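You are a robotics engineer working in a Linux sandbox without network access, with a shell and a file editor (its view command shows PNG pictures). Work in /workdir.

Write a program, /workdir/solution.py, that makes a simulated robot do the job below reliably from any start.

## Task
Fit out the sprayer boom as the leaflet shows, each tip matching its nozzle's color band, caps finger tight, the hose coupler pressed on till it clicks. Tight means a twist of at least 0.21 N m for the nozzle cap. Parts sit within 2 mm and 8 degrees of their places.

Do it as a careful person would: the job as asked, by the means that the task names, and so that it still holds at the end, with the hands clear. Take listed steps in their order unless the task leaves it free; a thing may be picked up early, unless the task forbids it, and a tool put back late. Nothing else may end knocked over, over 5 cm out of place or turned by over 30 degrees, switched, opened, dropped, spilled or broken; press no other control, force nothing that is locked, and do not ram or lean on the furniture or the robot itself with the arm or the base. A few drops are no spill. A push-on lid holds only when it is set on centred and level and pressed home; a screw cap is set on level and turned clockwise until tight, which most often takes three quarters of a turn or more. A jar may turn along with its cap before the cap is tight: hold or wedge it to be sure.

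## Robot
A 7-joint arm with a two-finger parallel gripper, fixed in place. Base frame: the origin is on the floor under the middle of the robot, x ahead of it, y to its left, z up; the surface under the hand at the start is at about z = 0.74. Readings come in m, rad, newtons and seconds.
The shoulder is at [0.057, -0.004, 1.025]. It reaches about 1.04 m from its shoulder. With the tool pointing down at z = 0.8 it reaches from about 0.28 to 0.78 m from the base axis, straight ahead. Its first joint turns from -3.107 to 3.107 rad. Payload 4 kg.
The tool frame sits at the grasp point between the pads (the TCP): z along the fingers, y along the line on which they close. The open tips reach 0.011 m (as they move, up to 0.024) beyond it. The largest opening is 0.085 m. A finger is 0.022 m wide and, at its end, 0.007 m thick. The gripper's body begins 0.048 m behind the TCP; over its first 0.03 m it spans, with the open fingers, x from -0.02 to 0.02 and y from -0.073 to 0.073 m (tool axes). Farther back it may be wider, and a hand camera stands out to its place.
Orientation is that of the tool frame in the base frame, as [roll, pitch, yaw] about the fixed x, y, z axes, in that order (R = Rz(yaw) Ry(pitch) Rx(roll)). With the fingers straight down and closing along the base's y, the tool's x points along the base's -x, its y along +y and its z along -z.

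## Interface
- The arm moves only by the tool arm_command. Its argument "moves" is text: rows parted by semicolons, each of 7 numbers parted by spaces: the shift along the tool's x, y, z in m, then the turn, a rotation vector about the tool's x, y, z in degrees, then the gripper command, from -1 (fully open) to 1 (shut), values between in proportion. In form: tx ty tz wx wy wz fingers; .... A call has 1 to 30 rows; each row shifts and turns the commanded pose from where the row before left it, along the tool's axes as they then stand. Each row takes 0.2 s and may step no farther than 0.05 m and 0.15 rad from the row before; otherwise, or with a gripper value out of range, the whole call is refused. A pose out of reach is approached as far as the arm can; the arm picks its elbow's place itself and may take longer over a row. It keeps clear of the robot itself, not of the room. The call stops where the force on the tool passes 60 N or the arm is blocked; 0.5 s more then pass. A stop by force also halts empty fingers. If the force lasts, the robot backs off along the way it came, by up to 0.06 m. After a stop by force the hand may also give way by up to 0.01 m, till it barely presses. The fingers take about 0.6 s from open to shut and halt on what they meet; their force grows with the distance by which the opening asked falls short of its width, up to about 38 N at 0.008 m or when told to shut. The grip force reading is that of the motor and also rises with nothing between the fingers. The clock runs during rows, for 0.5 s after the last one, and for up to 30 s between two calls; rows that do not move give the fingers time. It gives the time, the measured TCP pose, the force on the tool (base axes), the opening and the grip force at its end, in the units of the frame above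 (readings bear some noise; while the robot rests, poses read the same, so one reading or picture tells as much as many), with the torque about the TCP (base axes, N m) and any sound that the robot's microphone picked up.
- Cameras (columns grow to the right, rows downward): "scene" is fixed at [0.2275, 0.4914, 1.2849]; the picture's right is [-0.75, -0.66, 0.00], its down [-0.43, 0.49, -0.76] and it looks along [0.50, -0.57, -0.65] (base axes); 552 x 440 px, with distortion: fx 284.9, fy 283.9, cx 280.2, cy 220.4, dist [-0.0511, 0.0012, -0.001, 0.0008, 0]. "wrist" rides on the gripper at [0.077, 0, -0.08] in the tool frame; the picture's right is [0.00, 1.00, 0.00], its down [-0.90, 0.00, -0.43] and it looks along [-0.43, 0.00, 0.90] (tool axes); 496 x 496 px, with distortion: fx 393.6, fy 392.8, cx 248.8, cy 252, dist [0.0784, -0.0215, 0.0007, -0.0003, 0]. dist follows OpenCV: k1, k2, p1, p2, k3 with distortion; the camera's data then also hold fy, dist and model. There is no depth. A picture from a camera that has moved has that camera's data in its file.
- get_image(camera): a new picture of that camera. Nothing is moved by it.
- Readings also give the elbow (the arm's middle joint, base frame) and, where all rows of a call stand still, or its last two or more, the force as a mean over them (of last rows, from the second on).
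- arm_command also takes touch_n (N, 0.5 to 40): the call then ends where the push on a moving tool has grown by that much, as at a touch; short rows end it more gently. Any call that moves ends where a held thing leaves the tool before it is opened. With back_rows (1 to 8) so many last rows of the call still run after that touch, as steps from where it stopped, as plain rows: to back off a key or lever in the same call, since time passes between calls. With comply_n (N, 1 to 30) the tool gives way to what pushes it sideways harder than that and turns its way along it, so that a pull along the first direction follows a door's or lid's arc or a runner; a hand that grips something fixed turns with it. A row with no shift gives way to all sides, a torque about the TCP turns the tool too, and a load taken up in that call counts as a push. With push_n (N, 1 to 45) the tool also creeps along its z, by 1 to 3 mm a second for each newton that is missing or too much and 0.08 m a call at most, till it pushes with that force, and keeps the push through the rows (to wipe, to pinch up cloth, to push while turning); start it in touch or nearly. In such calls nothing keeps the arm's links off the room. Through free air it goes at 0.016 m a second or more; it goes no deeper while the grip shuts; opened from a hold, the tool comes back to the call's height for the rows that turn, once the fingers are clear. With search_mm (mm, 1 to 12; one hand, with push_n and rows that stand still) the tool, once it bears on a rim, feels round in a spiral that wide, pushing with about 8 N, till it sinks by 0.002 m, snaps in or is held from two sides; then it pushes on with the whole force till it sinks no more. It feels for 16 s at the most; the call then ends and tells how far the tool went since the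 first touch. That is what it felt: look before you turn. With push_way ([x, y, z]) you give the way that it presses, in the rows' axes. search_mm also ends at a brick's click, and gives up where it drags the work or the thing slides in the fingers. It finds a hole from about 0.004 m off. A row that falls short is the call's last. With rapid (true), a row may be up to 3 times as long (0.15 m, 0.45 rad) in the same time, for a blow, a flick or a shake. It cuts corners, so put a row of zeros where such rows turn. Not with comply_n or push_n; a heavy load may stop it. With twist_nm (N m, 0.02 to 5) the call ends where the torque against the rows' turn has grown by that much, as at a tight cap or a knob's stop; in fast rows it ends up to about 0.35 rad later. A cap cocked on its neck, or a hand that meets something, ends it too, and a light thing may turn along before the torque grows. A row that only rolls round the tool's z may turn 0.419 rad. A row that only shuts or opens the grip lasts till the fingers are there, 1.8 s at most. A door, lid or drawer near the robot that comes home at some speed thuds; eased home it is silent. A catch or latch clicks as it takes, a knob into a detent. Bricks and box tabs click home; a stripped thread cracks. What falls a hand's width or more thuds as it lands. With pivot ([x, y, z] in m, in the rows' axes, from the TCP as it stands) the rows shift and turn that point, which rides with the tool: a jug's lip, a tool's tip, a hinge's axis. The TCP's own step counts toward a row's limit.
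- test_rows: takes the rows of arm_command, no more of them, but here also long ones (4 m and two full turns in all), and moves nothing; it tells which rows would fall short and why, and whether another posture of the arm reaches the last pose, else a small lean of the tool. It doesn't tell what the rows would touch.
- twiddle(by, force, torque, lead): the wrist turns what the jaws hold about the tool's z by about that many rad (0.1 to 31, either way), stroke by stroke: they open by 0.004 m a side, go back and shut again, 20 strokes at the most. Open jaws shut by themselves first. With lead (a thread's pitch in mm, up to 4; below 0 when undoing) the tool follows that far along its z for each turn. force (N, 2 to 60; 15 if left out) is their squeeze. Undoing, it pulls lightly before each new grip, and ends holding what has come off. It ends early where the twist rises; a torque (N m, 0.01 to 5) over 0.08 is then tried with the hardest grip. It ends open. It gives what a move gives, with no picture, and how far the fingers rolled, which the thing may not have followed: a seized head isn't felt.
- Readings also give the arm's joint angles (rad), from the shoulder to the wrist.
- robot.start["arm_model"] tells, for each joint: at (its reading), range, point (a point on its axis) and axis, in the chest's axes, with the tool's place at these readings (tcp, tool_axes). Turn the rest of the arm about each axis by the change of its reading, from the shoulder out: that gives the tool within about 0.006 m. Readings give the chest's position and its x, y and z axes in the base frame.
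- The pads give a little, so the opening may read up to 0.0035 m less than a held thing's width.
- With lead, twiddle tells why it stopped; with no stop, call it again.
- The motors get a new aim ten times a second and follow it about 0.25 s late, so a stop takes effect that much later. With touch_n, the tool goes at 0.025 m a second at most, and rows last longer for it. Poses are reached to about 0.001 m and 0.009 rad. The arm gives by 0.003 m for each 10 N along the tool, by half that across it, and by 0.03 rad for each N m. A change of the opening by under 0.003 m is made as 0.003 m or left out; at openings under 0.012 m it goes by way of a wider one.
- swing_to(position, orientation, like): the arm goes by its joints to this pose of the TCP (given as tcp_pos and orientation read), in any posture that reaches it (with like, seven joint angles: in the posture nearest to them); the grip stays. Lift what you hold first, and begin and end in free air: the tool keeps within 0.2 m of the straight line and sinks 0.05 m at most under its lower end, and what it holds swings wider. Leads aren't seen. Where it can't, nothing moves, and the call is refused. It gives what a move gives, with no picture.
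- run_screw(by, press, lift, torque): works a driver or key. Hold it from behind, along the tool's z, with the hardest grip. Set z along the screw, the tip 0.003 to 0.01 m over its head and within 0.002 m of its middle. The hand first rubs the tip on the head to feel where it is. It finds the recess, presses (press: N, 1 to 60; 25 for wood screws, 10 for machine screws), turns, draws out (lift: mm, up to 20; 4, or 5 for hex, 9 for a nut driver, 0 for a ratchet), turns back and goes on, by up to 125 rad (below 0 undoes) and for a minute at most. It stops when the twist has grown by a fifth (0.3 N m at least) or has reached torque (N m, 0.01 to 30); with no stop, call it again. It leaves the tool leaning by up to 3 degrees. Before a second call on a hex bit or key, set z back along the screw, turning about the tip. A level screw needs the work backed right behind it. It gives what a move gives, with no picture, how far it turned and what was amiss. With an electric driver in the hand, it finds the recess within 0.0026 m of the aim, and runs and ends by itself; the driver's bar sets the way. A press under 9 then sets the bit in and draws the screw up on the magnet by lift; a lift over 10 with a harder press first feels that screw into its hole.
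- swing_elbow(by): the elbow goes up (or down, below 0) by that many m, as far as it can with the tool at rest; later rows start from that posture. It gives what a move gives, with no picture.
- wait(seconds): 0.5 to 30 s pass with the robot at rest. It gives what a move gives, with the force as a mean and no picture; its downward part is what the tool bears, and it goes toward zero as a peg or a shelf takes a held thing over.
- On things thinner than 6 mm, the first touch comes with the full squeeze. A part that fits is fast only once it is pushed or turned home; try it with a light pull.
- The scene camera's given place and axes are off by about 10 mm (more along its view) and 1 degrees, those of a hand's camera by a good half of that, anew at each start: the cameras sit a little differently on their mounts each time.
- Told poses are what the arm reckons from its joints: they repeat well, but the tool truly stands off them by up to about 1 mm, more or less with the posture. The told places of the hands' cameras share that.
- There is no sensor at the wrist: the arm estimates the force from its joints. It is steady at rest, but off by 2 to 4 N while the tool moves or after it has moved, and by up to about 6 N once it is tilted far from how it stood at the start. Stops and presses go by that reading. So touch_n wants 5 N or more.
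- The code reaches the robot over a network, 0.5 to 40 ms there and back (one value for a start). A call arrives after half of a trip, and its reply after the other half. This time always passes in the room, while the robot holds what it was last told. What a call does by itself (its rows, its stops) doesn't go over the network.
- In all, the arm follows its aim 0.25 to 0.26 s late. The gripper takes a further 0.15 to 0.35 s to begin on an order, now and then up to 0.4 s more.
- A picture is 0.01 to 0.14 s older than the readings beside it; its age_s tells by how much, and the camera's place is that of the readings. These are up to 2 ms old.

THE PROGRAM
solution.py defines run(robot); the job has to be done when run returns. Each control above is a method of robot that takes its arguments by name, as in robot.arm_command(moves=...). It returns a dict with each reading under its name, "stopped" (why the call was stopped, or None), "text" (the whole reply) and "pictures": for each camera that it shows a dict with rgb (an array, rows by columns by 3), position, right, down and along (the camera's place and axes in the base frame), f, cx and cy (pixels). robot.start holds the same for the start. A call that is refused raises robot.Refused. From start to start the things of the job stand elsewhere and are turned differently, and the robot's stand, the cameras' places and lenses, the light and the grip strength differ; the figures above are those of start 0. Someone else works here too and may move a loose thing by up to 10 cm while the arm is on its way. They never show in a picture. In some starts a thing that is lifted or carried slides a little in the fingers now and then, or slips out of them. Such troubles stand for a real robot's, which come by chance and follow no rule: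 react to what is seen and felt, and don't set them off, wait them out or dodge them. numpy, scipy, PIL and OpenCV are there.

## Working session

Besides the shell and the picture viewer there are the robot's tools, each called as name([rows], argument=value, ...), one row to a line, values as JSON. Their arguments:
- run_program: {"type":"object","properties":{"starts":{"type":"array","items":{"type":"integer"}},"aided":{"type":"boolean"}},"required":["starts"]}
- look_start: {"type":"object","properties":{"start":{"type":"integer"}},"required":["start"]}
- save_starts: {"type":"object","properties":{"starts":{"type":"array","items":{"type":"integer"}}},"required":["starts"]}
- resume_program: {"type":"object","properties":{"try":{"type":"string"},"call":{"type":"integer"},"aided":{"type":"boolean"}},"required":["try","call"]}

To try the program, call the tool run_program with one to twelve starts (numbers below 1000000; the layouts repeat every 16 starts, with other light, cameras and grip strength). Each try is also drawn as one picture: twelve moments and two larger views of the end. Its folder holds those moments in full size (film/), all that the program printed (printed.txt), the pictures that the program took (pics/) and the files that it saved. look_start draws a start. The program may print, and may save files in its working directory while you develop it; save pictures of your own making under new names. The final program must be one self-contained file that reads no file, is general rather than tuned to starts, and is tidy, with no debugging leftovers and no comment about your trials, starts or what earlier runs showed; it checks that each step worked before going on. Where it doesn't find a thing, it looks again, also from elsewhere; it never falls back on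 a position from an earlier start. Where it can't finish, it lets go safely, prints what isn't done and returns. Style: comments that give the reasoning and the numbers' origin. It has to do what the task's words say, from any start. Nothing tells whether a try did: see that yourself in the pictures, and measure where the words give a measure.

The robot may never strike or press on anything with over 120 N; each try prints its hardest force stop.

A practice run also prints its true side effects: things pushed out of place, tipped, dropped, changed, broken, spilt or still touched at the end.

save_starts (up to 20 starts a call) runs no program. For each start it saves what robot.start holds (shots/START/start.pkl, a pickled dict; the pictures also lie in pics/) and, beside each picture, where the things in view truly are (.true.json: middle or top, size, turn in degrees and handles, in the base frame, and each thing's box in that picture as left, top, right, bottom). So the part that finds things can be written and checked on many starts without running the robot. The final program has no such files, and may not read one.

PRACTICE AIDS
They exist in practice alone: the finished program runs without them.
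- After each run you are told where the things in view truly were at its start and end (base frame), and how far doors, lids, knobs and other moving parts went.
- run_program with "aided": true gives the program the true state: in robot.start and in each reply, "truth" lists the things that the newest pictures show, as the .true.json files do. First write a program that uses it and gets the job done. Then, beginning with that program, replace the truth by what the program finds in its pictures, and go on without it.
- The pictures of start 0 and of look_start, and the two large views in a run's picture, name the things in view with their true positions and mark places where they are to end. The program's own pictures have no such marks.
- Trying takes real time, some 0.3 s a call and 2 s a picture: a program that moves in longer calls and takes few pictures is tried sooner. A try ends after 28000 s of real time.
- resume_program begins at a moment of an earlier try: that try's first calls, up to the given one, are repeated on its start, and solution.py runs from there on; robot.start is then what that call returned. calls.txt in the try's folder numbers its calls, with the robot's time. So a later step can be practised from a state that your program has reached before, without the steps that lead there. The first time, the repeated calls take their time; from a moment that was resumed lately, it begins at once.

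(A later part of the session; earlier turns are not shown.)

```bash
cd /workdir && sed -n 1040,1520p solution.py
```

```text
        rested.p[2] += gap if abs(gap) < 3 * MM else 0
        return rested

    def parts(self, shape):
        return [part for part in self.loose if part.shape is shape]

    def fitted_on(self, seat):
        return [part for part in self.fitted if apart(part.p, seat.p) < 0.01]


# ------------------------------------------------------------------- grips

# Cross sections (z, x from, x to, y from, y to) in mm: of a finger, from the
# middle of its pad's tip edge, and of the rest of the hand, from the TCP.
FINGER = [(0, -11, 11, 0, 8), (-8, -11, 11, 0, 13), (-36, -13, 13, 0, 27), (-38, -19.5, 19.5, 0, 28),
          (-50, -20, 20, 0, 34)]
KNUCKLES = [(-28, -22, 22, -58, 58), (-46, -24, 24, -77, 77), (-75, -26, 26, -78, 78)]
SHUT_KNUCKLES = [(-28, -22, 22, -44, 44), (-46, -24, 24, -55, 55), (-75, -26, 26, -68, 68)]
WRIST = [(-83, -68, 52, -72, 72), (-135, -68, 102, -55, 55), (-200, -58, 102, -58, 58), (-340, -60, 60, -60, 60)]
CAMERA = [(-60, 24, 128, -38, 38), (-140, 24, 128, -54, 54)]

# Where a part is gripped, in mm: its width, the height on it, and how far
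# behind the fingertips that point lies. The pads do not fit into a nozzle, so
# small parts are held by the very tips; a washer squeezes out unless they span its edge.
HOLDS = {STRAINER: (17.3, 31, 3.8), WASHER: (17.5, 1.9, 2.5), CAP: (33.6, 10.5, 6.5), COUPLER: (31.4, 19, 9),
         **{tip: (12, 9.5, 3.8) for tip in TIPS.values()}}
# The body of a fallen tip lies too near the table, so that is taken by its collar.
FALLEN_HOLDS = {**HOLDS, **{tip: (17.6, 1.15, 3) for tip in TIPS.values()}}
# Likewise a strainer that stands on its collar is taken by its body.
UPENDED_HOLDS = {**FALLEN_HOLDS, STRAINER: (10.4, 8, 4)}
LONG_PARTS = (STRAINER, COUPLER)      # the others are squat
HOVER = 50 * MM           # from this far above, a part or seat is in sight and out of the fingers' shadow
OFFSETS = np.array([0, 5, -5, 7.5, -7.5, 9.3, -9.3]) * MM       # of a part from the middle of the 22 mm wide pads
HEADING_STEP = 5 * DEG


def skin(sections, step):
    """Points about `step` mm apart on the first section and the sides."""
    sections = np.array(sections, float)
    points = []
    for a, b in zip(sections, sections[1:]):
        for z, x0, x1, y0, y1 in np.linspace(a, b, int((a[0] - b[0]) / (1.5 * step)) + 1, endpoint=False):
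            xs, ys = (np.linspace(low, high, int((high - low) / step) + 2) for low, high in ((x0, x1), (y0, y1)))
            points += [(x, y, z) for x in xs for y in ys if z == sections[0, 0] or x in (x0, x1) or y in (y0, y1)]
    return np.array(points) * MM


@functools.lru_cache(maxsize=None)
def hand_points(opening):
    finger = skin(FINGER, 6) + [0, opening / 2, fingertip_reach(opening)]
    body = skin((KNUCKLES if opening else SHUT_KNUCKLES) + WRIST, 18)
    return np.concatenate([finger, finger * [1, -1, 1], skin(CAMERA, 18), body])


def cheapest(options):
    return min(filter(None, options), key=lambda option: option.cost, default=None)


class Grip:
    """A way to hold a part: with the part upright, the hand is pitched by
    `pitch`, and the gripped point lies `offset` from the pads' middle line."""

    def __init__(self, part, pitch, offset):
        holds = HOLDS if part.axis[2] > 0.7 else FALLEN_HOLDS if part.axis[2] > -0.7 else UPENDED_HOLDS
        self.width, height, depth = np.array(holds[part.shape]) * MM
        self.least_width = self.width
        self.point = np.array([offset, 0, fingertip_reach(self.width) - depth])
        axis = pitched(0, pitch).T @ UP
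        self.part = Body(part.shape, self.point - height * axis, axis)      # in tool axes

    @property
    def pitch(self):
        return np.arctan2(-self.part.axis[0], -self.part.axis[2])

    def fits(self):
        """Whether the pads stay off any collar that is wider than the grip."""
        across = np.outer(np.linspace(-1, 1, 9), np.cross(self.part.axis, [0, 1, 0]))
        for radius, height in self.part.shape.section:
            if 2 * radius > self.width + MM:
                chord = self.part.at(height) + across * np.sqrt(radius ** 2 - self.width ** 2 / 4)
                if np.any((abs(chord[:, 0]) < 12 * MM) & (chord[:, 2] < fingertip_reach(self.width) + 0.8 * MM)):
                    return False
        return True

    def pose(self, body, heading):
        """The tool's pose when the part is where `body` is."""
        axes = body.carried().axes @ pitched(heading, self.pitch)
        return body.p - axes @ self.part.p, axes

    def shut_on(self, part):
        """Notes where the part truly is in tool axes; shutting centres it between the pads."""
        self.part = Body(part.shape, part.p * [1, 0, 1], part.axis * [1, 0, 1])


class RoughGrip:
    """Holds a lying part askew or by its ends, where there is no room for a
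    proper grip. It may turn between the pads, so it is only laid down elsewhere."""

    def __init__(self, part, pitch, offset, skew):
        length, radius = part.shape.height, part.shape.radius
        self.width = round(length * abs(np.sin(skew)) + 2 * radius * abs(np.cos(skew)), 4)
        self.least_width, self.pitch, self.skew = min(length, radius), pitch, skew
        self.point = np.array([offset, 0, fingertip_reach(self.least_width) - radius / 2])
        axis = pitched(skew, pitch)[0]
        self.part = Body(part.shape, self.point - length / 2 * axis, axis)

    def pose(self, body, heading):
        axes = pitched(heading + self.skew, self.pitch)
        return body.middle - axes @ self.point, axes

    def shut_on(self, _part):
        """Laying the part down needs no more exact place."""


class Stance:
    """The hand at a part: where it takes it or lets it go, `lift` above its place."""

    def __init__(self, grip, body, heading, opening, lift, cost):
        self.grip, self.body, self.heading = grip, body, heading
        self.opening, self.lift, self.cost = opening, lift, cost

    def pose(self, above=0.0):
        p, axes = self.grip.pose(self.body, self.heading)
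        return p + (self.lift + above) * UP, axes


Transfer = collections.namedtuple("Transfer", "cost take give")


class Planner:
    """Chooses grips that the arm can reach and that keep the hand off everything
    else. A cost of 1 weighs as much as leaning the hand by 15 degrees."""

    def __init__(self, arm, bench, mount):
        self.arm, self.bench, self.mount = arm, bench, mount
        self.failed = []      # poses from which a part could not be taken

    def stances(self, grip, body, giving=False, seat=None, without=()):
        """For each heading, clockwise through the wrist's range, a stance or None.
        The hand stays as much higher as its pads need to clear the table or the
        `seat`. In taking, that leaves less of the pads on the part; a washer
        gives way to them, so their corners are enough."""
        arm, bench = self.arm, self.bench
        most_lift = (8 if giving else 2.4 if body.shape is WASHER and not body.lying else 1) * MM
        floor = bench.floor(body.middle, below=body.bottom + 3 * MM)
        blocks = bench.blocks([body, *without])
        blocks = blocks[blocks[:, 6] > floor + MM]
        own = apart(blocks[:, :3], seat.p) < 3 * MM if seat else np.zeros(len(blocks), bool)
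        blocks, below = blocks[~own], blocks[own]
        if body.lying:
            headings = bearing(body.axis) + np.array([0, np.pi])        # the pads close level
        else:
            headings = arm.azimuth(body.p) + np.arange(36, -36, -1) * HEADING_STEP
        for heading in headings:
            p, axes = grip.pose(body, heading)
            ease = min(arm.ease(p, axes), arm.ease(p + HOVER * UP, axes))
            shut = p + hand_points(grip.least_width) @ axes.T
            lift = max(0, floor + 0.1 * MM - shut[:, 2].min())
            if lift > most_lift and not body.lying:       # it is the same at every heading
                return
            if lift > most_lift or ease < 0:
                yield None
                continue
            lift = (below[:, 6] + 0.2 * MM - shut[:, 2:])[bench.beside(shut, below) < 0.5 * MM].max(initial=lift)
            eye = p + axes @ self.mount.place + HOVER * UP
            hidden = not giving and any(other.hides(eye, body.middle[None])[0] for other in bench.near(body.p, [body]))
            likeness = sum(ramp(np.linalg.norm(p - q) / 0.03 + np.linalg.norm(axes - turned), 1.5, 0)
                           for q, turned in self.failed)
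            cost = (1.5 * (1 - ease) + 2 * hidden + 2 * likeness + lift / (3 * MM)
                    + 0.1 * abs(arm.roll(p, heading_and_lean(axes)[0])))
            options = []
            # A narrower opening is the last resort in a tight place.
            for spare, penalty in ((12 * MM, 0), (7 * MM, 0.6), (4 * MM, 1.5)):
                gap = bench.clearance(p + lift * UP + hand_points(grip.width + spare) @ axes.T, blocks)
                if gap > 0:
                    tight = 3 * ramp(gap, 10 * MM, 0) ** 2 + 2 * ramp(gap, 2 * MM, 0)
                    options.append(Stance(grip, body, heading, grip.width + spare, lift, cost + penalty + tight))
                if not -4 * MM < gap < 6 * MM:
                    break
            yield cheapest(options)

    def grips(self, part, goal):
        """The grips that serve both attitudes, with their costs. The hand leans
        by 55 degrees at most: beyond that its body meets the table."""
        tilts = np.array([angle_between(UP, body.axis) for body in (part, goal)])
        for offset in OFFSETS:
            cost = (abs(offset) / (8 * MM)) ** 3
            for pitch, side in itertools.product(tilts.mean() + np.arange(-55, 56, 5) * DEG, (-1, 1)):
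                grip, lean = Grip(part, side * pitch, offset), abs(pitch - tilts).max()
                if pitch > -side * DEG and lean < 56 * DEG and grip.fits():
                    yield cost + lean / (15 * DEG), grip
            if part.lying and abs(goal.axis[2]) < 0.3:
                for pitch, skew in itertools.product(np.arange(-55, 56, 11) * DEG, np.arange(0, 180, 15) * DEG):
                    grip = RoughGrip(part, pitch, offset, skew)
                    yield 2 + cost + abs(pitch) / (15 * DEG) + abs(np.sin(2 * skew)), grip

    def transfer(self, part, goals, seat=None, without=()):
        """The easiest Transfer of a part to one of some goals of the same slope, or None."""
        best = None
        for cost, grip in sorted(self.grips(part, goals[0]), key=lambda entry: entry[0]) if goals else ():
            if best and cost > best.cost:
                break
            if not any(self.stances(grip, part, without=without)):       # quick to rule out
                continue
            give = cheapest(stance for goal in goals
                            for stance in self.stances(grip, goal, True, seat, [part, *without]))
            if give and (not best or cost + give.cost < best.cost):
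                take = cheapest(self.stances(grip, part, without=without))
                best = cheapest([best, take and Transfer(cost + take.cost + give.cost, take, give)])
        return best

    def free_spots(self):
        """Places on the table before the boom, the roomiest and easiest to reach first."""
        bench = self.bench
        spots = table_grid(bench.at(0, -0.14), (0.2, 0.06), 0.02, bench.table, bench.heading).reshape(-1, 3)
        room = np.minimum(bench.beside(spots, bench.blocks()).min(axis=1), 0.09)
        order = np.argsort(0.1 * abs(apart(spots, self.arm.shoulder) - 0.5) - room)
        chosen = []
        for spot in spots[order][room[order] > 0.035]:
            if all(apart(spot, other) > 0.07 for other in chosen):
                chosen.append(spot)
        return chosen[:3]

    @staticmethod
    def rests(shape, spot, slope):
        """A part on a spot, with its axis climbing by `slope` degrees, pointing all ways."""
        for yaw in range(0, 1 if slope == 90 else 360, 30):
            rest = Body(shape, spot, direction(yaw * DEG, slope * DEG))
            rest.p += flat(spot - rest.middle) + (spot[2] - rest.bottom) * UP
            yield rest

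    def put_away(self, grip):
        """A stance that stands the held part on a free spot, else lays it there, or None."""
        shape = grip.part.shape
        for slope, spot in itertools.product((90, LYING_SLOPE[shape]), self.free_spots()):
            stance = cheapest(stance for rest in self.rests(shape, spot, slope)
                              for stance in self.stances(grip, rest, giving=True))
            if stance:
                return stance
        return None

    def detour(self, part, goal, seat):
        """A Transfer to a free spot, or None. There the part is stood on its
        foot; else, if it is squat, let go at a slant from which it rights
        itself; else laid down, or nearly so, where it is handy to take anew."""
        def onward(rest):
            if part.shape in LONG_PARTS:
                return self.transfer(rest, [goal], seat, [part])
            slants = self.rests(part.shape, at_height(rest.middle, rest.bottom), 65)
            return self.transfer(rest, list(slants), without=[part])

        righting = [] if part.shape in LONG_PARTS else [65, 30] if part.shape is WASHER else [65]
        for slope in [90, *righting, LYING_SLOPE[part.shape], -20]:
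            rests = [rest for spot in self.free_spots() for rest in self.rests(part.shape, spot, slope)]
            handy = sorted(filter(None, map(onward, rests if slope < 20 else ())), key=lambda option: option.cost)
            transfer = self.transfer(part, [option.take.body for option in handy[:6]]) or self.transfer(part, rests)
            if transfer:
                return transfer
        return None

    def direct(self, part, goal, seat):
        """A Transfer straight to a seat, or None."""
        if part.axis[2] < 0.99 and part.shape not in LONG_PARTS:
            return None       # a squat part's attitude shows too vaguely for that
        return self.transfer(part, [goal], seat)

    def hooks(self, spot):
        """Ways to set one corner of the shut fingertips on a spot: cost, the tool's axes and that corner."""
        for lean, heading, side in itertools.product((20, 35, 50), range(0, 360, 20), range(15, 360, 30)):
            axes = hand_axes(heading * DEG, lean * DEG * direction((heading + side) * DEG))
            corner = axes @ hand_points(0)[(hand_points(0) @ axes[2]).argmin()]
            is_fingertip = np.linalg.norm(corner) < 30 * MM
            if is_fingertip and self.arm.ease(spot - corner + HOVER * UP, axes) > 0:
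                yield abs(lean - 35) / 30 + abs(side % 90 - 45) / 60, axes, corner

    def rake(self, part):
        """For a part that the pads cannot get round: a pose with a fingertip on
        the floor there and a shift that draws the part to a roomier place, or None."""
        bench, radius, options = self.bench, part.shape.radius, []
        blocks = bench.blocks([part])
        blocks = blocks[blocks[:, 6] > part.bottom + 3 * MM]
        tall = blocks[blocks[:, 6] > bench.table + PLATE_HEIGHT + MM]       # the fingertip may slide off the plate
        hooks = list(self.hooks(part.middle))
        for angle, length in itertools.product(range(0, 360, 15), (20 * MM, 45 * MM)):
            way = direction(angle * DEG)
            room = bench.beside(part.middle + np.outer(np.linspace(0, length, 6), way), blocks).min(axis=1)
            if room.min() > min(room[0], radius) - MM:
                # The corner bites best from behind the part, with the hand leaning the way that it draws.
                options += [(cost + start / radius + unit(flat(axes[:, 2])) @ way - (room[-1] + length / 4) / (10 * MM),
                             np.outer([max(start, 0), *np.linspace(start, length, 7)], way) - corner, axes)
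                            for cost, axes, corner in hooks for start in (-1.3 * radius, 0, 0.7 * radius)]
        for _, stops, axes in sorted(options, key=lambda option: option[0]):
            points, path = hand_points(0) @ axes.T, at_height(part.middle, part.bottom) + stops[1:]
            if bench.clearance(part.middle + stops[0] + points, blocks) > 0 and all(
                    bench.clearance(p + points, tall) > 0 and self.arm.ease(p, axes) > 0 for p in path):
                return path[0], axes, path[-1] - path[0]
        return None

    def stroke(self, cap, nozzle):
        """The run of stances for the best clockwise stroke on a cap."""
        runs = []
        for pitch in np.array([0, -10, 10, -20, 20, -28, 28, -35]) * DEG:
            stances = self.stances(Grip(cap, pitch, 0), cap, True, nozzle)
            groups = itertools.groupby(stances, lambda stance: bool(stance) and stance.cost < 2.2)
            runs += [list(run) for usable, run in groups if usable]
        if not runs:
            raise Trouble("there is no room to turn the cap")
        return max(runs, key=lambda run: len(run) / (1 + abs(run[0].grip.pitch) / (30 * DEG)))


# ----------------------------------------------------------------- looking

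WOOD = np.array([0.72, 0.62, 0.485])      # the table's colour, by which the pictures are balanced


class Scout:
    """Moves the hand about the bench and finds things with its camera."""

    def __init__(self, robot):
        self.robot, self.arm = robot, Arm(robot)
        self.mount = Mount.told(robot.start["pictures"]["wrist"], self.arm.p, self.arm.axes)
        self.bench = None
        self.grip = None      # set while a part is held
        # A second look comes from elsewhere, past any glare or thing in the way.
        self.veers = itertools.cycle(np.array([0, 30, -30]) * DEG)
        self.pitches = itertools.cycle(np.array([0, -12]) * DEG)

    def snap(self):
        reading = self.robot.get_image(camera="wrist")
        return View(reading["pictures"]["wrist"], self.mount, self.arm.p, self.arm.axes, self.arm.opening)

    def travel(self, p, axes):
        """Goes up, across at the lowest height that is clear, and down. Loose
        parts may stand anywhere, so all the table counts as a strainer high."""
        arm, bench = self.arm, self.bench
        blocks = np.vstack([bench.blocks(), block(bench.middle, bench.table + STRAINER.height, radius=2)])
        points = hand_points(max(arm.width, round(arm.opening, 3)))
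        if self.grip:
            part = self.grip.part
            points = np.vstack([points, [part.at(height) + part.axes @ direction(angle) * radius
                                         for radius, height in part.shape.section for angle in range(6)]])
        for height in np.arange(max(arm.aim_p[2], p[2]), 1.3, 0.015):
            corners = [(arm.aim_p, arm.aim_axes), (at_height(arm.aim_p, height), arm.aim_axes),
                       (at_height(p, height), axes), (p, axes)]
            legs = [[arm.within_reach(*pose) for pose in arm.line(a, b) + [b]] for a, b in zip(corners, corners[1:])]
            if all(bench.clearance(q + points @ turned.T, blocks) > 15 * MM for q, turned in legs[1]):
                if not arm.follow(sum(legs, [])):
                    raise Trouble(f"a move ended early ({arm.reading['stopped']})")
                if not arm.on_aim():
                    arm.aim_here()
                return
        raise Trouble("there is no clear way")

    def unwind(self):
        """A wrist that has passed through straight and bends the other way lacks
        the range that the plans count on, so it is swung back. Leaning the hand
        outward first straightens the wrist, which keeps the swing narrow."""
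        arm = self.arm
        azimuth = arm.azimuth(arm.p)
        for lean in (25 * DEG, 50 * DEG):
            if arm.reading["joint angles"][5] < -0.3:
                axes = pitched(azimuth, -lean)
                with contextlib.suppress(Trouble, self.robot.Refused):
                    self.travel(arm.perch(azimuth) + 0.2 * (axes[:, 2] + UP), axes)
                    arm.elbow_up(azimuth)

    def look(self, target, distance, heading, pitch):
        """A picture of a place, from the nearest pose to the wished one that is
        easy and clear; None if there is no such pose."""
        arm = self.arm
        blocks, points = self.bench.blocks(), hand_points(arm.width)
        outward = turn(2 * DEG * np.cross(direction(arm.azimuth(target)), UP))
        changes = itertools.product((0, 20, -20, 45, -45, 90, -90), (0, -10, 10, -20, 20), (0, 0.03, 0.07))
        for veer, nod, back in sorted(changes, key=lambda change: np.abs(change) @ [1 / 30, 1 / 10, 1 / 0.03]):
            axes = pitched(heading + veer * DEG, pitch + nod * DEG)
            sight = self.mount.place + (distance + back) * self.mount.axes[:, 2]
            for _ in range(20):
                if arm.stretch(target - axes @ sight, axes) > 0.95:
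                    axes = outward @ axes
            p = target - axes @ sight
            if arm.ease(p, axes) > 0.3 and self.bench.clearance(p + points @ axes.T, blocks) > 18 * MM:
                self.travel(p, axes)
                return self.snap()
        return None

    def tour(self, sights, distance, pitch, opening=70 * MM):
        """Pictures of several (target, heading) pairs."""
        self.arm.width = opening
        return list(filter(None, (self.look(target, distance, heading, pitch) for target, heading in sights)))

    def look_round(self, target, distance, pitch):
        azimuth = self.arm.azimuth(target) + next(self.veers)
        return self.tour([(target, azimuth + side * 110 * DEG) for side in (-1, 0, 1)], distance, pitch)

    def face_boom(self):
        """Finds the boom's plate in the scene picture and swings the arm toward it."""
        arm = self.arm
        arm.move(at_height(arm.p, 1.1))
        for aside in (0, 0.7, -0.7, 0):       # the arm itself may hide the plate
            picture = self.robot.get_image(camera="scene")["pictures"]["scene"]
            view = View(picture, Mount.told(picture))
            score, middle, heading = spot_plate([view], arm.shoulder, 0.95, 5 * MM, np.arange(0, 180, 3) * DEG)
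            arm.elbow_up(arm.azimuth(middle) if score > GREEN_PLATE else aside)
            if score > GREEN_PLATE:
                return middle, heading
        raise Trouble("the boom is not to be seen")

    def place_bench(self, views, span):
        """Corrects the plate's place by up to `span`, and finds the leaflet behind it."""
        headings = self.bench.heading + np.arange(-8, 8.1, 0.5) * DEG
        _, middle, heading = spot_plate(views, self.bench.middle, span, 2.5 * MM, headings)
        self.bench = Bench(middle, heading, self.arm.shoulder)
        self.bench.find_leaflet(views)

    def overview(self, veer):
        """Pictures along the boom and along the table before it."""
        for _ in range(2):
            bench, ahead = self.bench, bearing(self.bench.outward) + veer
            far = self.tour([(bench.at(along, 0.03), ahead) for along in np.linspace(-0.35, 0.35, 6)], 0.32, -25 * DEG)
            near = self.tour([(bench.at(along, -0.17), ahead - 2 * along) for along in np.linspace(0.36, -0.36, 7)],
                             0.3, 0)
            if not near:
                raise Trouble("the bench is out of reach")
            # Most of what the pictures show above the fingers is wood.
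            self.mount.gains = WOOD / np.median([view.rgb[:300:4, ::4] for view in far + near], axis=(0, 1, 2))
            # The scene camera sees a far plate at a flat angle, which makes 0.1 m of its 1 or 2 degrees.
            self.place_bench(far + near, 0.2)
            if apart(self.bench.middle, bench.middle) < 0.06:
                break
        return far, near

    def measure_boom(self, veer):
        """Looks over the bench, then closely at the boom, with the hand turned
        by `veer`. Returns the pictures if they showed the boom and the pads,
        by which the hand's camera is corrected."""
        self.bench = Bench(*self.face_boom(), self.arm.shoulder)
        far, near = self.overview(veer)
        ahead = bearing(self.bench.outward) + veer
        rounds = ((-110, (-0.9, 0, 0.9)), (0, (0.75, -0.75)), (110, (-0.9, 0, 0.9)))
        close = self.tour([(self.bench.at(along * NOZZLE_SPACING, 0, RIM_HEIGHT - 0.02), ahead + side * DEG)
                           for side, alongs in rounds for along in alongs], 0.2, 10 * DEG, opening=50 * MM)
        pad_views = near[::2] + close[::3]
        seek_pads(self.mount, pad_views)
        pads = fit([], pad_views, [0] * 6, reaches=(5, 3, 2, 1.5), mount=self.mount)
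        self.place_bench(far + near, 0.03)
        if pads < GOOD_FIT or not self.bench.find_boom(close):
            return []
        self.bench.find_leaflet(far + near)
        return far + near + close

    def survey(self):
        """Finds the boom, the leaflet, the rack and the parts."""
        told = self.mount
        for veer in (0, 20, -20):
            self.mount = Mount(told.place, told.axes)
            views = self.measure_boom(veer * DEG)
            if views:
                for shape, count in STOCK.items():
                    self.bench.find(shape, count, views, self.bench.grid(), [90, 0] if shape is COUPLER else [90])
                return
        raise Trouble("the nozzles are not to be seen")

    def search(self, shape, place):
        """Looks for one more part of a shape: round a place (a part is moved by
        up to 0.1 m), farther round it (a part may roll), then all over the bench."""
        bench = self.bench
        place = at_height(place, bench.table)
        azimuth, ahead = self.arm.azimuth(place), bearing(bench.outward)
        ring = [(place + 0.14 * direction(azimuth + k * 60 * DEG), azimuth) for k in range(6)]
        rows = [(bench.at(side * along, behind), ahead + side * 50 * DEG)
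                for side, behind in ((1, 0.05), (-1, -0.12), (1, -0.26)) for along in np.linspace(-0.45, 0.45, 7)]
        pitch = next(self.pitches)
        views = self.look_round(place, 0.27, pitch)
        for sights, span in (([], 0.16), (ring, 0.3), (rows, None)):
            views += self.tour(sights, 0.27, pitch)
            grid = table_grid(place, (span, span), 3 * MM, bench.table) if span else bench.grid()
            if self.spot(shape, views, grid, leaning=bool(sights)):
                # Close pictures tell a part from a look-alike, and show where it has come to rest.
                middle = bench.loose.pop().middle
                close = self.look_round(middle, 0.2, 0)
                if self.spot(shape, close, table_grid(middle, (0.05, 0.05), 3 * MM, bench.table), leaning=True):
```

```bash
cd /workdir && sed -n 1520,1932p solution.py
```

```text
                if self.spot(shape, close, table_grid(middle, (0.05, 0.05), 3 * MM, bench.table), leaning=True):
                    return
                views += close

    def spot(self, shape, views, grid, leaning):
        """Finds one more part as it rests on a flat top, or else `leaning` on something."""
        bench, count = self.bench, len(self.bench.parts(shape)) + 1
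        return (bench.find(shape, count, views, grid, [90, -90, LYING_SLOPE[shape]])
                or leaning and bench.find(shape, count, views, grid, range(-70, 71, 20), most_spots=3))


# --------------------------------------------------------------------- job

# Heights of a part's foot over the rim of its nozzle or the top of the inlet:
# where it is centred, still clear of the seat; where it is set on; where it is
# home. Cap and coupler are then pushed on lightly; a washer is left to drop in.
Heights = collections.namedtuple("Heights", "clear set_on home push")
HEIGHTS = {shape: Heights(*np.array(heights) * MM) for shape, heights in {
    STRAINER: (-24.5, -27, -38, 0.3), WASHER: (0.6, 0, -6, 0), CAP: (2, -8, -12.3, 3), COUPLER: (3, -17, -19, 3),
    **{tip: (0.5, -2.2, -2.2, 0.3) for tip in TIPS.values()}}.items()}
THREAD = 3.2 * TURN       # from setting a cap on till it is tight
THREAD_PITCH = 1.5 * MM
STALL = 18 * DEG          # the hand runs on by up to this much before a stop takes effect
TIGHT = 0.4               # N m: the 0.21 asked, with room for the error of the reading
PRESS = 54                # N: over the 45 that a push fit may take, under the arm's stop at 60
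WEAK_FIT = 0.36           # half hidden or in shade, a part at its place still fits with 0.45 or more
LEAST_STEP = 3.2 * MM     # the fingers may leave out a change of under 3 mm
MOST_TRIES = 12


class Step:
    """A part to be put on a seat."""

    def __init__(self, shape, seat):
        self.shape, self.seat, self.heights = shape, seat, HEIGHTS[shape]
        self.part = Body(shape, seat.at(self.heights.home))
        self.stance = None    # set while a part may be on the seat
        self.turned = 0.0     # how far a cap has been screwed on
        self.tries = 0

    def __str__(self):
        return f"the {self.shape.name} on the {self.seat.shape.name}"


class Fitter(Scout):
    """Puts the parts on the boom, checks each, and mends what went wrong."""

    def __init__(self, robot):
        super().__init__(robot)
        self.planner = None
        self.steps = []
        self.lost = {}        # for a shape, where a part of it was last known to be

    # ---- taking and letting go

    @property
    def held(self):
        return self.grip.part.carried(self.arm.p, self.arm.axes)

    @property
    def squashed(self):
        return self.grip and self.grip.part.shape is WASHER and self.arm.opening < self.grip.width - 2 * MM

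    def relocate(self, body, view, span, others):
        """Shifts a body level to where one picture shows it. Returns whether it shows."""
        def likeness(trial):
            edges = fit([trial], [view], [2, 2, 0, 0, 0, 5 * body.lying], others=others)
            # Under the hand a lying strainer mirrors only wood, so its outline has to do.
            return edges * max(painted(trial, [view], others), 0.8 * (body.shape is STRAINER and body.lying))

        trials = [body.carried(), body.carried()]
        seek(trials[1], [view], span, others=others)
        quality, trial = max(((likeness(trial), trial) for trial in trials), key=lambda entry: entry[0])
        # Less proof is needed that it has stayed than that it has moved.
        shows = quality > (WEAK_FIT if apart(trial.p, body.p) < MM else GOOD_FIT)
        if shows:
            body.p, body.axes = trial.p, trial.axes
        return shows

    def take(self, stance):
        arm, bench, grip, part = self.arm, self.bench, stance.grip, stance.body
        arm.width = stance.opening
        self.travel(*stance.pose(HOVER))
        if not self.relocate(part, self.snap(), 6 * MM, bench.near(part.p, [part])):
            self.planner.failed.append(stance.pose())
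            self.miss(part, "is not where it was seen")
        if not arm.settle(*stance.pose(), grip.point, 0.4 * MM):
            self.planner.failed.append(stance.pose())
            raise Trouble(f"the fingers met something on the way to the {part.shape.name}")
        if stance.lift:       # to get round a thin part, the pads have to rest on the top
            arm.move(arm.aim_p - (stance.lift + 0.5 * MM) * UP)
        inside = part.carried(-arm.axes.T @ arm.p, arm.axes.T)
        # About 20 N hold a light part; what is turned or pressed needs the full 38 N.
        # The pads give a little, and a washer that no peg backs squashes by 5 mm.
        soft = part.shape is WASHER and not bench.on_peg(part)
        arm.set_opening(grip.least_width - (9 if soft or part.shape in (CAP, COUPLER) else 4) * MM)
        if not (arm.holds() and grip.least_width - (7 if soft else 3.5) * MM < arm.opening < grip.width + 1.5 * MM):
            arm.set_opening(stance.opening)
            self.planner.failed.append(stance.pose())
            self.miss(part, "is not between the pads")
        if soft and stance.lift:      # it lies level with the fingertips, wherever the top truly is
            up = arm.axes[2]
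            inside.p += ((hand_points(grip.width) @ up).min() - inside.p @ up + part.p[2] - part.bottom) * up
        grip.shut_on(inside)
        self.grip = grip
        bench.loose.remove(part)
        if not self.rise():
            raise Trouble(f"the {part.shape.name} did not come up")

    def miss(self, part, why):
        self.bench.loose = [other for other in self.bench.loose if other is not part]
        self.lost[part.shape] = part.middle
        raise Trouble(f"the {part.shape.name} {why}")

    def rise(self):
        arm = self.arm
        return arm.move(*arm.within_reach(arm.aim_p + HOVER * UP, arm.aim_axes), step=12 * MM)

    def let_go(self, opening):
        """Opens at once, so that the part leaves both pads together. A squashed
        washer springs back slowly, so there the fingers ease off step by step."""
        steps = np.arange(self.arm.width, self.grip.width, LEAST_STEP) + LEAST_STEP if self.squashed else []
        for width in [*steps, opening]:
            self.arm.set_opening(width)
        self.grip = None
        self.rise()

    def set_aside(self, transfer):
        take, give = transfer.take, transfer.give
        self.take(take)
        self.travel(*give.pose(HOVER))
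        self.arm.settle(*give.pose(0.3 * MM), give.grip.point)       # so that it is not let go under pressure
        self.let_go(give.opening)
        if give.body.lying:   # it may have rolled or tipped over
            self.search(give.body.shape, give.body.middle)
        else:
            self.bench.loose.append(give.body)

    def rake(self, part):
        """Draws a cramped part toward the open with a fingertip, if there is room for one."""
        arm, stroke = self.arm, self.planner.rake(part)
        if stroke:
            p, axes, shift = stroke
            arm.width = 0
            self.travel(p + HOVER * UP, axes)
            arm.move(p, step=2 * MM, touch_n=TOUCH)
            # The first rows stand still, for the push to build up.
            way = [(arm.aim_p + shift * ramp(row, 3, 26), axes) for row in range(28)]
            arm.follow(way, push_n=TOUCH, push_way=(-UP @ axes).tolist(), touch_n=20)
            arm.aim_here()
            self.rise()

    def put_down(self):
        """Puts the held part on a free spot, by feel, since its place in the fingers is in doubt."""
        arm, stance = self.arm, self.planner.put_away(self.grip)
        with contextlib.suppress(Trouble):
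            if stance:
                self.travel(*stance.pose(HOVER))
        if arm.holds():
            arm.move(at_height(arm.aim_p, self.bench.table), step=5 * MM, touch_n=TOUCH)

    def free_hand(self, step):
        """After a mishap: puts down what is held, or notes where it fell."""
        arm = self.arm
        if self.grip:
            if arm.holds():
                self.put_down()
            self.lost[step.shape] = self.held.middle
            if apart(self.held.middle, step.seat.p) > 0.04:
                step.stance = None
        self.let_go(arm.opening + 10 * MM if self.grip else arm.width)

    # ---- fitting

    def unpeg(self):
        """Its peg keeps a washer from giving way to the pads, and out of so stiff a
        grip it may spring away. So it is laid on the inlet, whose narrow top
        leaves its edge free, to be taken anew."""
        bench, washers = self.bench, self.bench.parts(WASHER)
        if all(map(bench.on_peg, washers)):
            rest = Body(WASHER, bench.inlet.p)
            transfer = cheapest(self.planner.transfer(washer, [rest], bench.inlet) for washer in washers)
            if transfer:
                self.set_aside(transfer)

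    def fetch(self, step):
        """Takes a part for a step, and returns the stance in which it is to be set on."""
        bench, shape, seat = self.bench, step.shape, step.seat
        if shape in self.lost or not bench.parts(shape):
            self.search(shape, self.lost.pop(shape, seat.p))
        if shape is WASHER:
            self.unpeg()
        goal = Body(shape, seat.at(step.heights.set_on))
        for detours in itertools.count():
            parts = [part for part in bench.parts(shape) if not bench.on_peg(part)] or bench.parts(shape)
            if not parts:
                step.tries += MOST_TRIES // 3       # a few searches of the whole bench are enough
                raise Trouble(f"no {shape.name} is to be seen")
            transfer = cheapest(self.planner.direct(part, goal, seat) for part in parts)
            cramped = transfer.take.cost if transfer else np.inf
            # A part that is upside down takes two quarter turns, and one more move if it is cramped.
            detour = cramped > 3 and detours < 3 and cheapest(self.planner.detour(part, goal, seat) for part in parts)
            if detour and detour.take.cost < cramped - 2:
                self.set_aside(detour)
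            elif transfer:
                self.take(transfer.take)
                return transfer.give
            else:
                self.rake(parts[0])
                self.miss(parts[0], "lies where it cannot be taken")

    def set_on(self, step):
        """Carries the held part over its seat, checks both from there, centres
        the part and lowers it by feel."""
        arm, stance, seat = self.arm, step.stance, step.seat
        self.travel(*stance.pose(HOVER))
        view, part, seen = self.snap(), self.held, seat.carried()
        part.shape = SHADED.get(part.shape, part.shape)
        if self.squashed:
            part.squash(arm.axes[:, 1], arm.opening / (2 * WASHER.radius))
        quality = fit([part], [view], [1, 1, 0, 0, 0, 0], frame=arm.axes)
        slide = (part.p - self.held.p) @ arm.axes
        if quality < WEAK_FIT or np.linalg.norm(slide) > 1.5 * MM:
            # If a part never looks right against this background, feeling has to do.
            if step.tries <= MOST_TRIES // 2:
                raise Trouble(f"the {step.shape.name} has slid in the fingers")
        elif self.squashed:   # its depth in the fingers is known, so one picture tells its place
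            self.grip.part.p[0] += slide[0]
        self.relocate(seen, view, 0, [part, *self.bench.fitted_on(seat)])
        if apart(seen.p, seat.p) < 1.5 * MM:      # this picture and the survey are about equally good
            stance.body.p = at_height((seen.p + seat.p) / 2, stance.body.p[2])
        way, washer = step.heights.clear - step.heights.set_on, step.shape is WASHER
        # A washer has no taper to lead it in, and under 1 mm of play.
        centred = arm.settle(*stance.pose(way), self.grip.point, (0.1 if washer else 0.25) * MM)
        if centred and not washer:
            arm.move(arm.aim_p - (way + step.heights.push) * UP, step=way / 5, touch_n=12)
        if not (centred and arm.holds() and self.held.p[2] < stance.body.p[2] + stance.lift + 4 * MM):
            if step.shape is CAP:
                self.bench.fitted.remove(self.bench.fitted_on(seat)[-1])        # the tip is checked anew
            raise Trouble(f"the {step.shape.name} did not go onto its seat")

    def sits(self, step, views):
        """Whether the pictures show the part level and at home."""
        part = step.part.carried()
        quality = fit([part], views, [1, 1, 0, 0, 0, 0], others=[step.seat, *self.bench.fitted_on(step.seat)])
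        return quality > GOOD_FIT and apart(part.p, step.part.p) < 1.5 * MM

    def nudge(self, step):
        """Closes the fingers to a part's width over its seat, along two lines
        that cross. A part that has caught on the rim then drops in."""
        arm, grip = self.arm, step.stance.grip
        stances = [step.stance, *filter(None, self.planner.stances(grip, step.stance.body, True, step.seat))]
        for stance in min(itertools.product(stances, stances), key=lambda pair: (
                pair[0].cost + pair[1].cost - 10 * abs(np.sin(pair[0].heading - pair[1].heading)))):
            self.straddle(stance)
            arm.set_opening(grip.width + 2 * MM)
            self.let_go(grip.width + 12 * MM)

    def straddle(self, stance):
        """Sets the fingers, wide apart, just over a seat."""
        self.arm.width = stance.grip.width + 25 * MM
        self.travel(*stance.pose(HOVER))
        self.arm.settle(*stance.pose(0.8 * MM), stance.grip.point)

    def clear_seat(self, step):
        """Shuts the fingers over a seat and takes off what stands askew there.
        Returns whether they met a part that a light pull does not move."""
        arm, stance = self.arm, step.stance
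        self.straddle(stance)
        # For cap and coupler the pads are beside the seat, which they must not grip.
        arm.set_opening(stance.grip.width - 5 * MM if step.shape in (CAP, COUPLER) else 0)
        met = arm.holds()
        if met and arm.move(arm.aim_p + 10 * MM * UP, step=2 * MM, touch_n=12):
            self.grip, step.stance = stance.grip, None
            raise Trouble(f"the {step.shape.name} stood askew")
        self.let_go(stance.opening)
        return met

    def start_over(self, step):
        step.stance = None
        self.miss(step.part, "is not on its seat")

    def look_at_seat(self, step):
        return self.look_round(step.seat.p, 0.17, -10 * DEG)

    def check_seated(self, step):
        """For a strainer, washer or tip, which drop home by their weight."""
        self.travel(*step.stance.pose(HOVER))
        if self.sits(step, [self.snap()]) or self.sits(step, self.look_at_seat(step)):
            return
        self.nudge(step)
        if self.sits(step, self.look_at_seat(step)):
            return
        self.clear_seat(step)
        # Nothing stands over the rim now: a part that shows in the bore is in.
        if painted(step.part, self.look_at_seat(step), [step.seat]) < 0.7:
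            self.start_over(step)

    def twist(self, step, run):
        """Turns the cap along a run of stances, and goes back with open fingers.
        Returns the angle turned, or None if the fingers found no cap."""
        arm, first = self.arm, run[0]
        cap, opening = first.body, arm.width
        if not arm.on_aim():      # shutting off centre on a fixed thing would wrench it
            arm.aim_here()
            if not arm.settle(*first.pose(), first.grip.point):
                raise Trouble("the fingers met something beside the cap")
        start = arm.roll(cap.p, heading_and_lean(arm.axes)[0])
        arm.set_opening(first.grip.width - 12 * MM)
        if arm.reading["stopped"] or abs(arm.opening - first.grip.width) > 3.5 * MM:
            arm.set_opening(opening)
            return None
        # The hand bears down by 1 mm, about 3 N, and follows the thread.
        arm.follow([stance.pose((stance.heading - first.heading) / TURN * THREAD_PITCH - MM) for stance in run],
                   twist_nm=TIGHT)
        angle = start - arm.roll(cap.p, heading_and_lean(arm.axes)[0])
        arm.set_opening(opening)
        step.turned += angle
        cap.p = step.seat.at(max(step.heights.home, step.heights.set_on - step.turned / TURN * THREAD_PITCH))
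        arm.follow([stance.pose() for stance in run[int(abs(angle) / HEADING_STEP)::-1] + [first]])
        return angle

    def tighten(self, step):
        """Screws the cap down. Noise in the torque reading now and then stops a
        free stroke, so only three strokes in a row that stall at once count."""
        arm = self.arm
        run = self.planner.stroke(step.stance.body, step.seat)
        arm.width = min(stance.opening for stance in run)
        self.travel(*run[0].pose(HOVER))
        found, stalls = arm.settle(*run[0].pose(), run[0].grip.point), 0
        while found and stalls < 3 and step.turned < THREAD + TURN:
            angle = self.twist(step, run)
            found = angle is not None
            stalls = stalls + 1 if found and angle < STALL else 0
        if stalls == 3 and step.turned > THREAD - TURN:
            self.rise()
            return
        if stalls == 3:       # tight a whole turn early, the cap is cocked and is backed off
            arm.follow([stance.pose() for stance in run + run[-1:]])
            for _ in range(int((step.turned + TURN / 3) / HEADING_STEP / (len(run) - 1)) + 1):
                self.twist(step, run[::-1])
        self.rise()
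        # A cap that is fast a whole turn past the thread's end has let the pads
        # slip, which takes twice the twist asked.
        if not (self.clear_seat(step) and step.turned >= THREAD + TURN):
            self.start_over(step)

    def press_home(self, step):
        """Presses the coupler straight down till it clicks."""
        arm = self.arm
        if not self.grip:
            if self.clear_seat(step) and arm.clicked:
                return
            self.start_over(step)
        for _ in range(16):
            if not arm.clicked:
                arm.bear(PRESS)
        for _ in range(8):
            arm.bear(0)
        if not arm.clicked:
            raise Trouble("the coupler did not click")
        self.let_go(step.stance.opening)

    def do(self, step):
        if not step.stance:
            step.stance, step.turned = self.fetch(step), 0.0
            self.arm.clicked = False
            self.set_on(step)
            if step.shape is not COUPLER:
                self.let_go(step.stance.opening)
        {CAP: self.tighten, COUPLER: self.press_home}.get(step.shape, self.check_seated)(step)
        self.lost.pop(step.shape, None)
        self.bench.fitted.append(step.part)

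    def undone(self):
        return [step for step in self.steps if step.part not in self.bench.fitted]

    def fit_out(self):
        self.survey()
        self.planner = Planner(self.arm, self.bench, self.mount)
        # The leaflet's order: the red nozzle, then the other two together, then the coupler.
        self.steps = [Step(shape or TIPS[colour], self.bench.nozzles[colour])
                      for colours in (["red"], ["blue", "yellow"])
                      for shape in (STRAINER, WASHER, None, CAP) for colour in colours]
        self.steps.append(Step(COUPLER, self.bench.inlet))
        while self.undone():
            step = self.undone()[0]
            step.tries += 1
            self.unwind()
            try:
                self.do(step)
            except Trouble as trouble:
                self.free_hand(step)
                if step.tries >= MOST_TRIES:
                    raise
                print(f"Trying again, since {trouble}.")

    def stand_back(self):
        """Takes the hand well clear of the work."""
        self.rise()
        with contextlib.suppress(Trouble):
            if self.planner:
                self.look(self.bench.at(0, 0, RIM_HEIGHT), 0.36, bearing(self.bench.outward), -35 * DEG)


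def run(robot):
    fitter = Fitter(robot)
    try:
        fitter.fit_out()
        print("The boom is fitted out.")
    except (Trouble, robot.Refused) as trouble:
        print(f"Giving up, since {trouble}. Not done: {', '.join(map(str, fitter.undone())) or 'the whole job'}.")
    fitter.stand_back()
```

```bash
cd /workdir && cat t64.py; cat dbg.py; ls runs/092_start1040; cat runs/092_start1040/printed.txt | tail -30
```

```text
from data import *
from multiprocessing import Pool
rng=np.random.default_rng(1);C=[]
for n in sorted(x for x in os.listdir('runs') if x.startswith('080')):
    s=[s for s in Run(n).stash if s['tag']=='seated'][4];B=bench_of(s);k=0
    if n.endswith('816'): C.append((s,np.array([.658,.042,B.table])))
    while k<5:
        p=B.at(rng.uniform(-.27,.27),rng.uniform(.044,.16));l=(p-B.leaflet[0])@turn(UP*B.leaflet[1])
        if abs(l[0])<.21 and l[1]>-.009: p=p-direction(B.leaflet[1]+np.pi/2)*(l[1]+rng.uniform(.009,.025))
        if (p-B.middle)@B.outward>.044: C.append((s,p));k+=1
K0=list(main.KNUCKLES)
def one(v):
    steps,roll,narrow=v;main.LEAFLET_STEPS=steps;main.MOST_ROLL=roll;Arm.LOWEST_ROLL=-np.pi if roll>160 else -160*DEG
    main.KNUCKLES[:]=[(-28,-22,22,-52,52),(-46,-24,24,-62,62),(-75,-26,26,-72,72)] if narrow else K0;hand_points.cache_clear();o=''
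    for s,p in C:
        B=bench_of(s);w=Body(WASHER,p);B.loose.append(w);P=Planner(fake_arm(),B,Mount(*s['mount'][:2]))
        o+='.' if any(any(P.stances(g,w)) for _,g in sorted(P.grips(w,w),key=lambda e:e[0])) else 'r' if P.rake(w) else 'X'
    print(v,o,o.count('r'),o.count('X'),flush=True)
with Pool(2) as p: p.map(one,[(32,200,0),(32,200,1)],1)


import os, pickle, time
np.set_printoptions(suppress=True, precision=4, linewidth=220)
NOTES, KEPT, STASH, T0 = [], [], [], time.time()
LIVE = not os.path.exists('src')
def note(*a):
    s = " ".join(f"{x:.3f}" if isinstance(x, (float, np.floating)) else str(x) for x in a)
    NOTES.append(s)
    if LIVE:
        with open('log.txt', 'a') as f: print(s, file=f)
def plain(b): return b and (b.shape.name, b.p.copy(), b.axis.copy())
def state(F):
    B = F.bench
    return dict(mount=(F.mount.place, F.mount.axes, F.mount.gains), held=F.grip and plain(F.grip.part), wall=time.time() - T0, cpu=time.process_time(), t=F.arm.reading['t'],
                bench=B and dict(middle=B.middle, outward=B.outward, nozzles={k: plain(v) for k, v in B.nozzles.items()}, inlet=plain(B.inlet), leaflet=B.leaflet, rack=B.rack,
                                 loose=[plain(b) for b in B.loose], fitted=[plain(b) for b in B.fitted]))
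def dump():
    if LIVE: pickle.dump((KEPT, STASH), open('kept.pkl', 'wb'))
def keep(F, r):
    import inspect
    KEPT.append(dict(cam={k: v for k, v in r['pictures']['wrist'].items() if k != 'rgb'}, p=F.arm.p, axes=F.arm.axes, opening=F.arm.opening, truth=r.get('truth'), keys=list(r),
                     q=F.arm.reading['joint angles'], who=[f.function for f in inspect.stack(0)[2:6]], **state(F)))
    dump()
def stash(tag, F, *more):
    STASH.append(dict(tag=tag, n=len(KEPT), more=[plain(m) if isinstance(m, Body) else m for m in more], **state(F))); dump()
def print(*a, file=None):
    import builtins
    if file or not LIVE: builtins.print(*a, file=file)
    else: note("PRINT", *a)
calls.txt
film.png
printed.txt
solution.py
Trying again, since the strainer is not between the pads.
Trying again, since a move ended early (stopped in row 10: the held thing left the tool; the commanded pose is now the measured one).
Trying again, since the washer is not on its seat.
Trying again, since the washer lies where it cannot be taken.
Trying again, since the washer lies where it cannot be taken.
Trying again, since the washer lies where it cannot be taken.
Trying again, since the washer lies where it cannot be taken.
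Trying again, since the washer lies where it cannot be taken.
Trying again, since the washer lies where it cannot be taken.
Trying again, since the washer lies where it cannot be taken.
Trying again, since the washer lies where it cannot be taken.
Trying again, since the washer lies where it cannot be taken.
Giving up, since the washer lies where it cannot be taken. Not done: the washer on the yellow nozzle, the blue tip on the blue nozzle, the yellow tip on the yellow nozzle, the cap on the blue nozzle, the cap on the yellow nozzle, the coupler on the inlet.
```

```bash
cd /workdir && cat t63.py; cat t62.py | head -60; cat sub.py; cat tr.sh; nproc; free -g | head -2
```

```text
from data import *
W=pickle.load(open('W.pkl','rb'));arm=fake_arm()
for j in (74,49,57):
    n,s=W[j];bench=bench_of(s);part=bench.loose[-1];blocks=bench.blocks([part]);blocks=blocks[blocks[:,6]>part.bottom+3*MM];G=[]
    for way in np.arange(0,360,10)*DEG:
        ahead=direction(way);room=bench.beside(part.middle+np.outer(np.linspace(0,.027,9),ahead),blocks).min(axis=1)
        if room.min()<=min(room[0],part.shape.radius)-MM: continue
        for roll,pitch,q in itertools.product((0,15,-15,30,-30,45,-45),(0,20,-20,40,-40),range(8)):
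            axes=turn(roll*DEG*ahead)@hand_axes(way+q*np.pi/4,pitch*DEG*np.cross(UP,ahead));points=hand_points(0)@axes.T;h=points[:,2]-points[:,2].min();tips=points[h<3*MM]
            if np.linalg.norm(tips,axis=1).max()>30*MM: continue
            p=at_height(part.middle-tips.mean(axis=0),part.bottom+.5*MM-points[:,2].min())
            if min(arm.ease(p,axes),arm.ease(p+HOVER*UP,axes))<=0: continue
            b=p+points[h<2*(part.middle[2]-part.bottom)+3*MM];back=next(k for k in itertools.count(0,2*MM) if apart(b-k*ahead,part.middle).min()>part.shape.radius+1.5*MM)
            g,k=min((bench.clearance(p+k*ahead+points,blocks),k) for k in (-back,0,.01));G.append((g,round((way-bench.heading)/DEG)%360,roll,pitch,q,p+k*ahead+points))
    G.sort(key=lambda e:-e[0]);print(j,len(G))
    for g in G[:4]:
        D=np.maximum(bench.beside(g[5],blocks),g[5][:,2:]-blocks[:,6]);a,b=np.unravel_index(D.argmin(),D.shape);print('  ',round(g[0]/MM,1),*g[1:5],'pt',(hand_points(0)[a]/MM).round(),'top',round((blocks[b,6]-bench.table)/MM))
from data import *
W=pickle.load(open('W.pkl','rb'));ims=[]
for j in (49,59,65,57):
    n,s=W[j];r=Run(n);w=body(s['more'][0]);ims+=[np.vstack([crop(r.view(s['n']-k),[w],60*MM,240,dots=False) for k in (1,3)])]
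    print(j,n,[l.split()[0] for l in open(r.dir+'/calls.txt') if abs(float(l.split()[1])-s['t'])<.11], len(s['bench']['fitted']))
Image.fromarray(np.hstack(ims)).save('v/a.png')
def sub(f,a,b,n=1):
    f='/workdir/src/'+[x for x in __import__('os').listdir('/workdir/src') if x.startswith(f)][0]
    s=open(f).read();assert s.count(a)>=1,(f,a);open(f,'w').write(s.replace(a,b) if n==0 else s.replace(a,b,n))
def between(f,a,b,new):
    f='/workdir/src/'+[x for x in __import__('os').listdir('/workdir/src') if x.startswith(f)][0]
    s=open(f).read();i=s.index(a);j=s.index(b,i) if b else len(s);open(f,'w').write(s[:i]+new+s[j:])
for d in $(ls runs | grep ^$1); do echo -n "${d#*start}: "; grep -E "^TROUBLE|^PRINT (Giv|The)" runs/$d/log.txt | sed -E 's/^TROUBLE (the )?/!/; s/is not where it was seen/moved/; s/Not done.*//; s/lies where it cannot be taken/NOGRIP/; s/is not between the pads/pads/; s/has slid in the fingers/slid/; s/no .* is to be seen/UNSEEN/; s/is not [io]n (its|the) .*/notin/; s/stood askew/askew/; s/did not go onto its seat/noseat/; s/met something.*/met/; s/a move ended early.*left the.*/dropped/; s/PRINT The boom.*/DONE/' | uniq -c | sed -E 's/^ *1 //; s/^ *([0-9]+) /\1x/' | tr '\n' ' ' | cut -c1-600; echo; done | grep .
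2
               total        used        free      shared  buff/cache   available
Mem:               3           0           3           0           0           3
```

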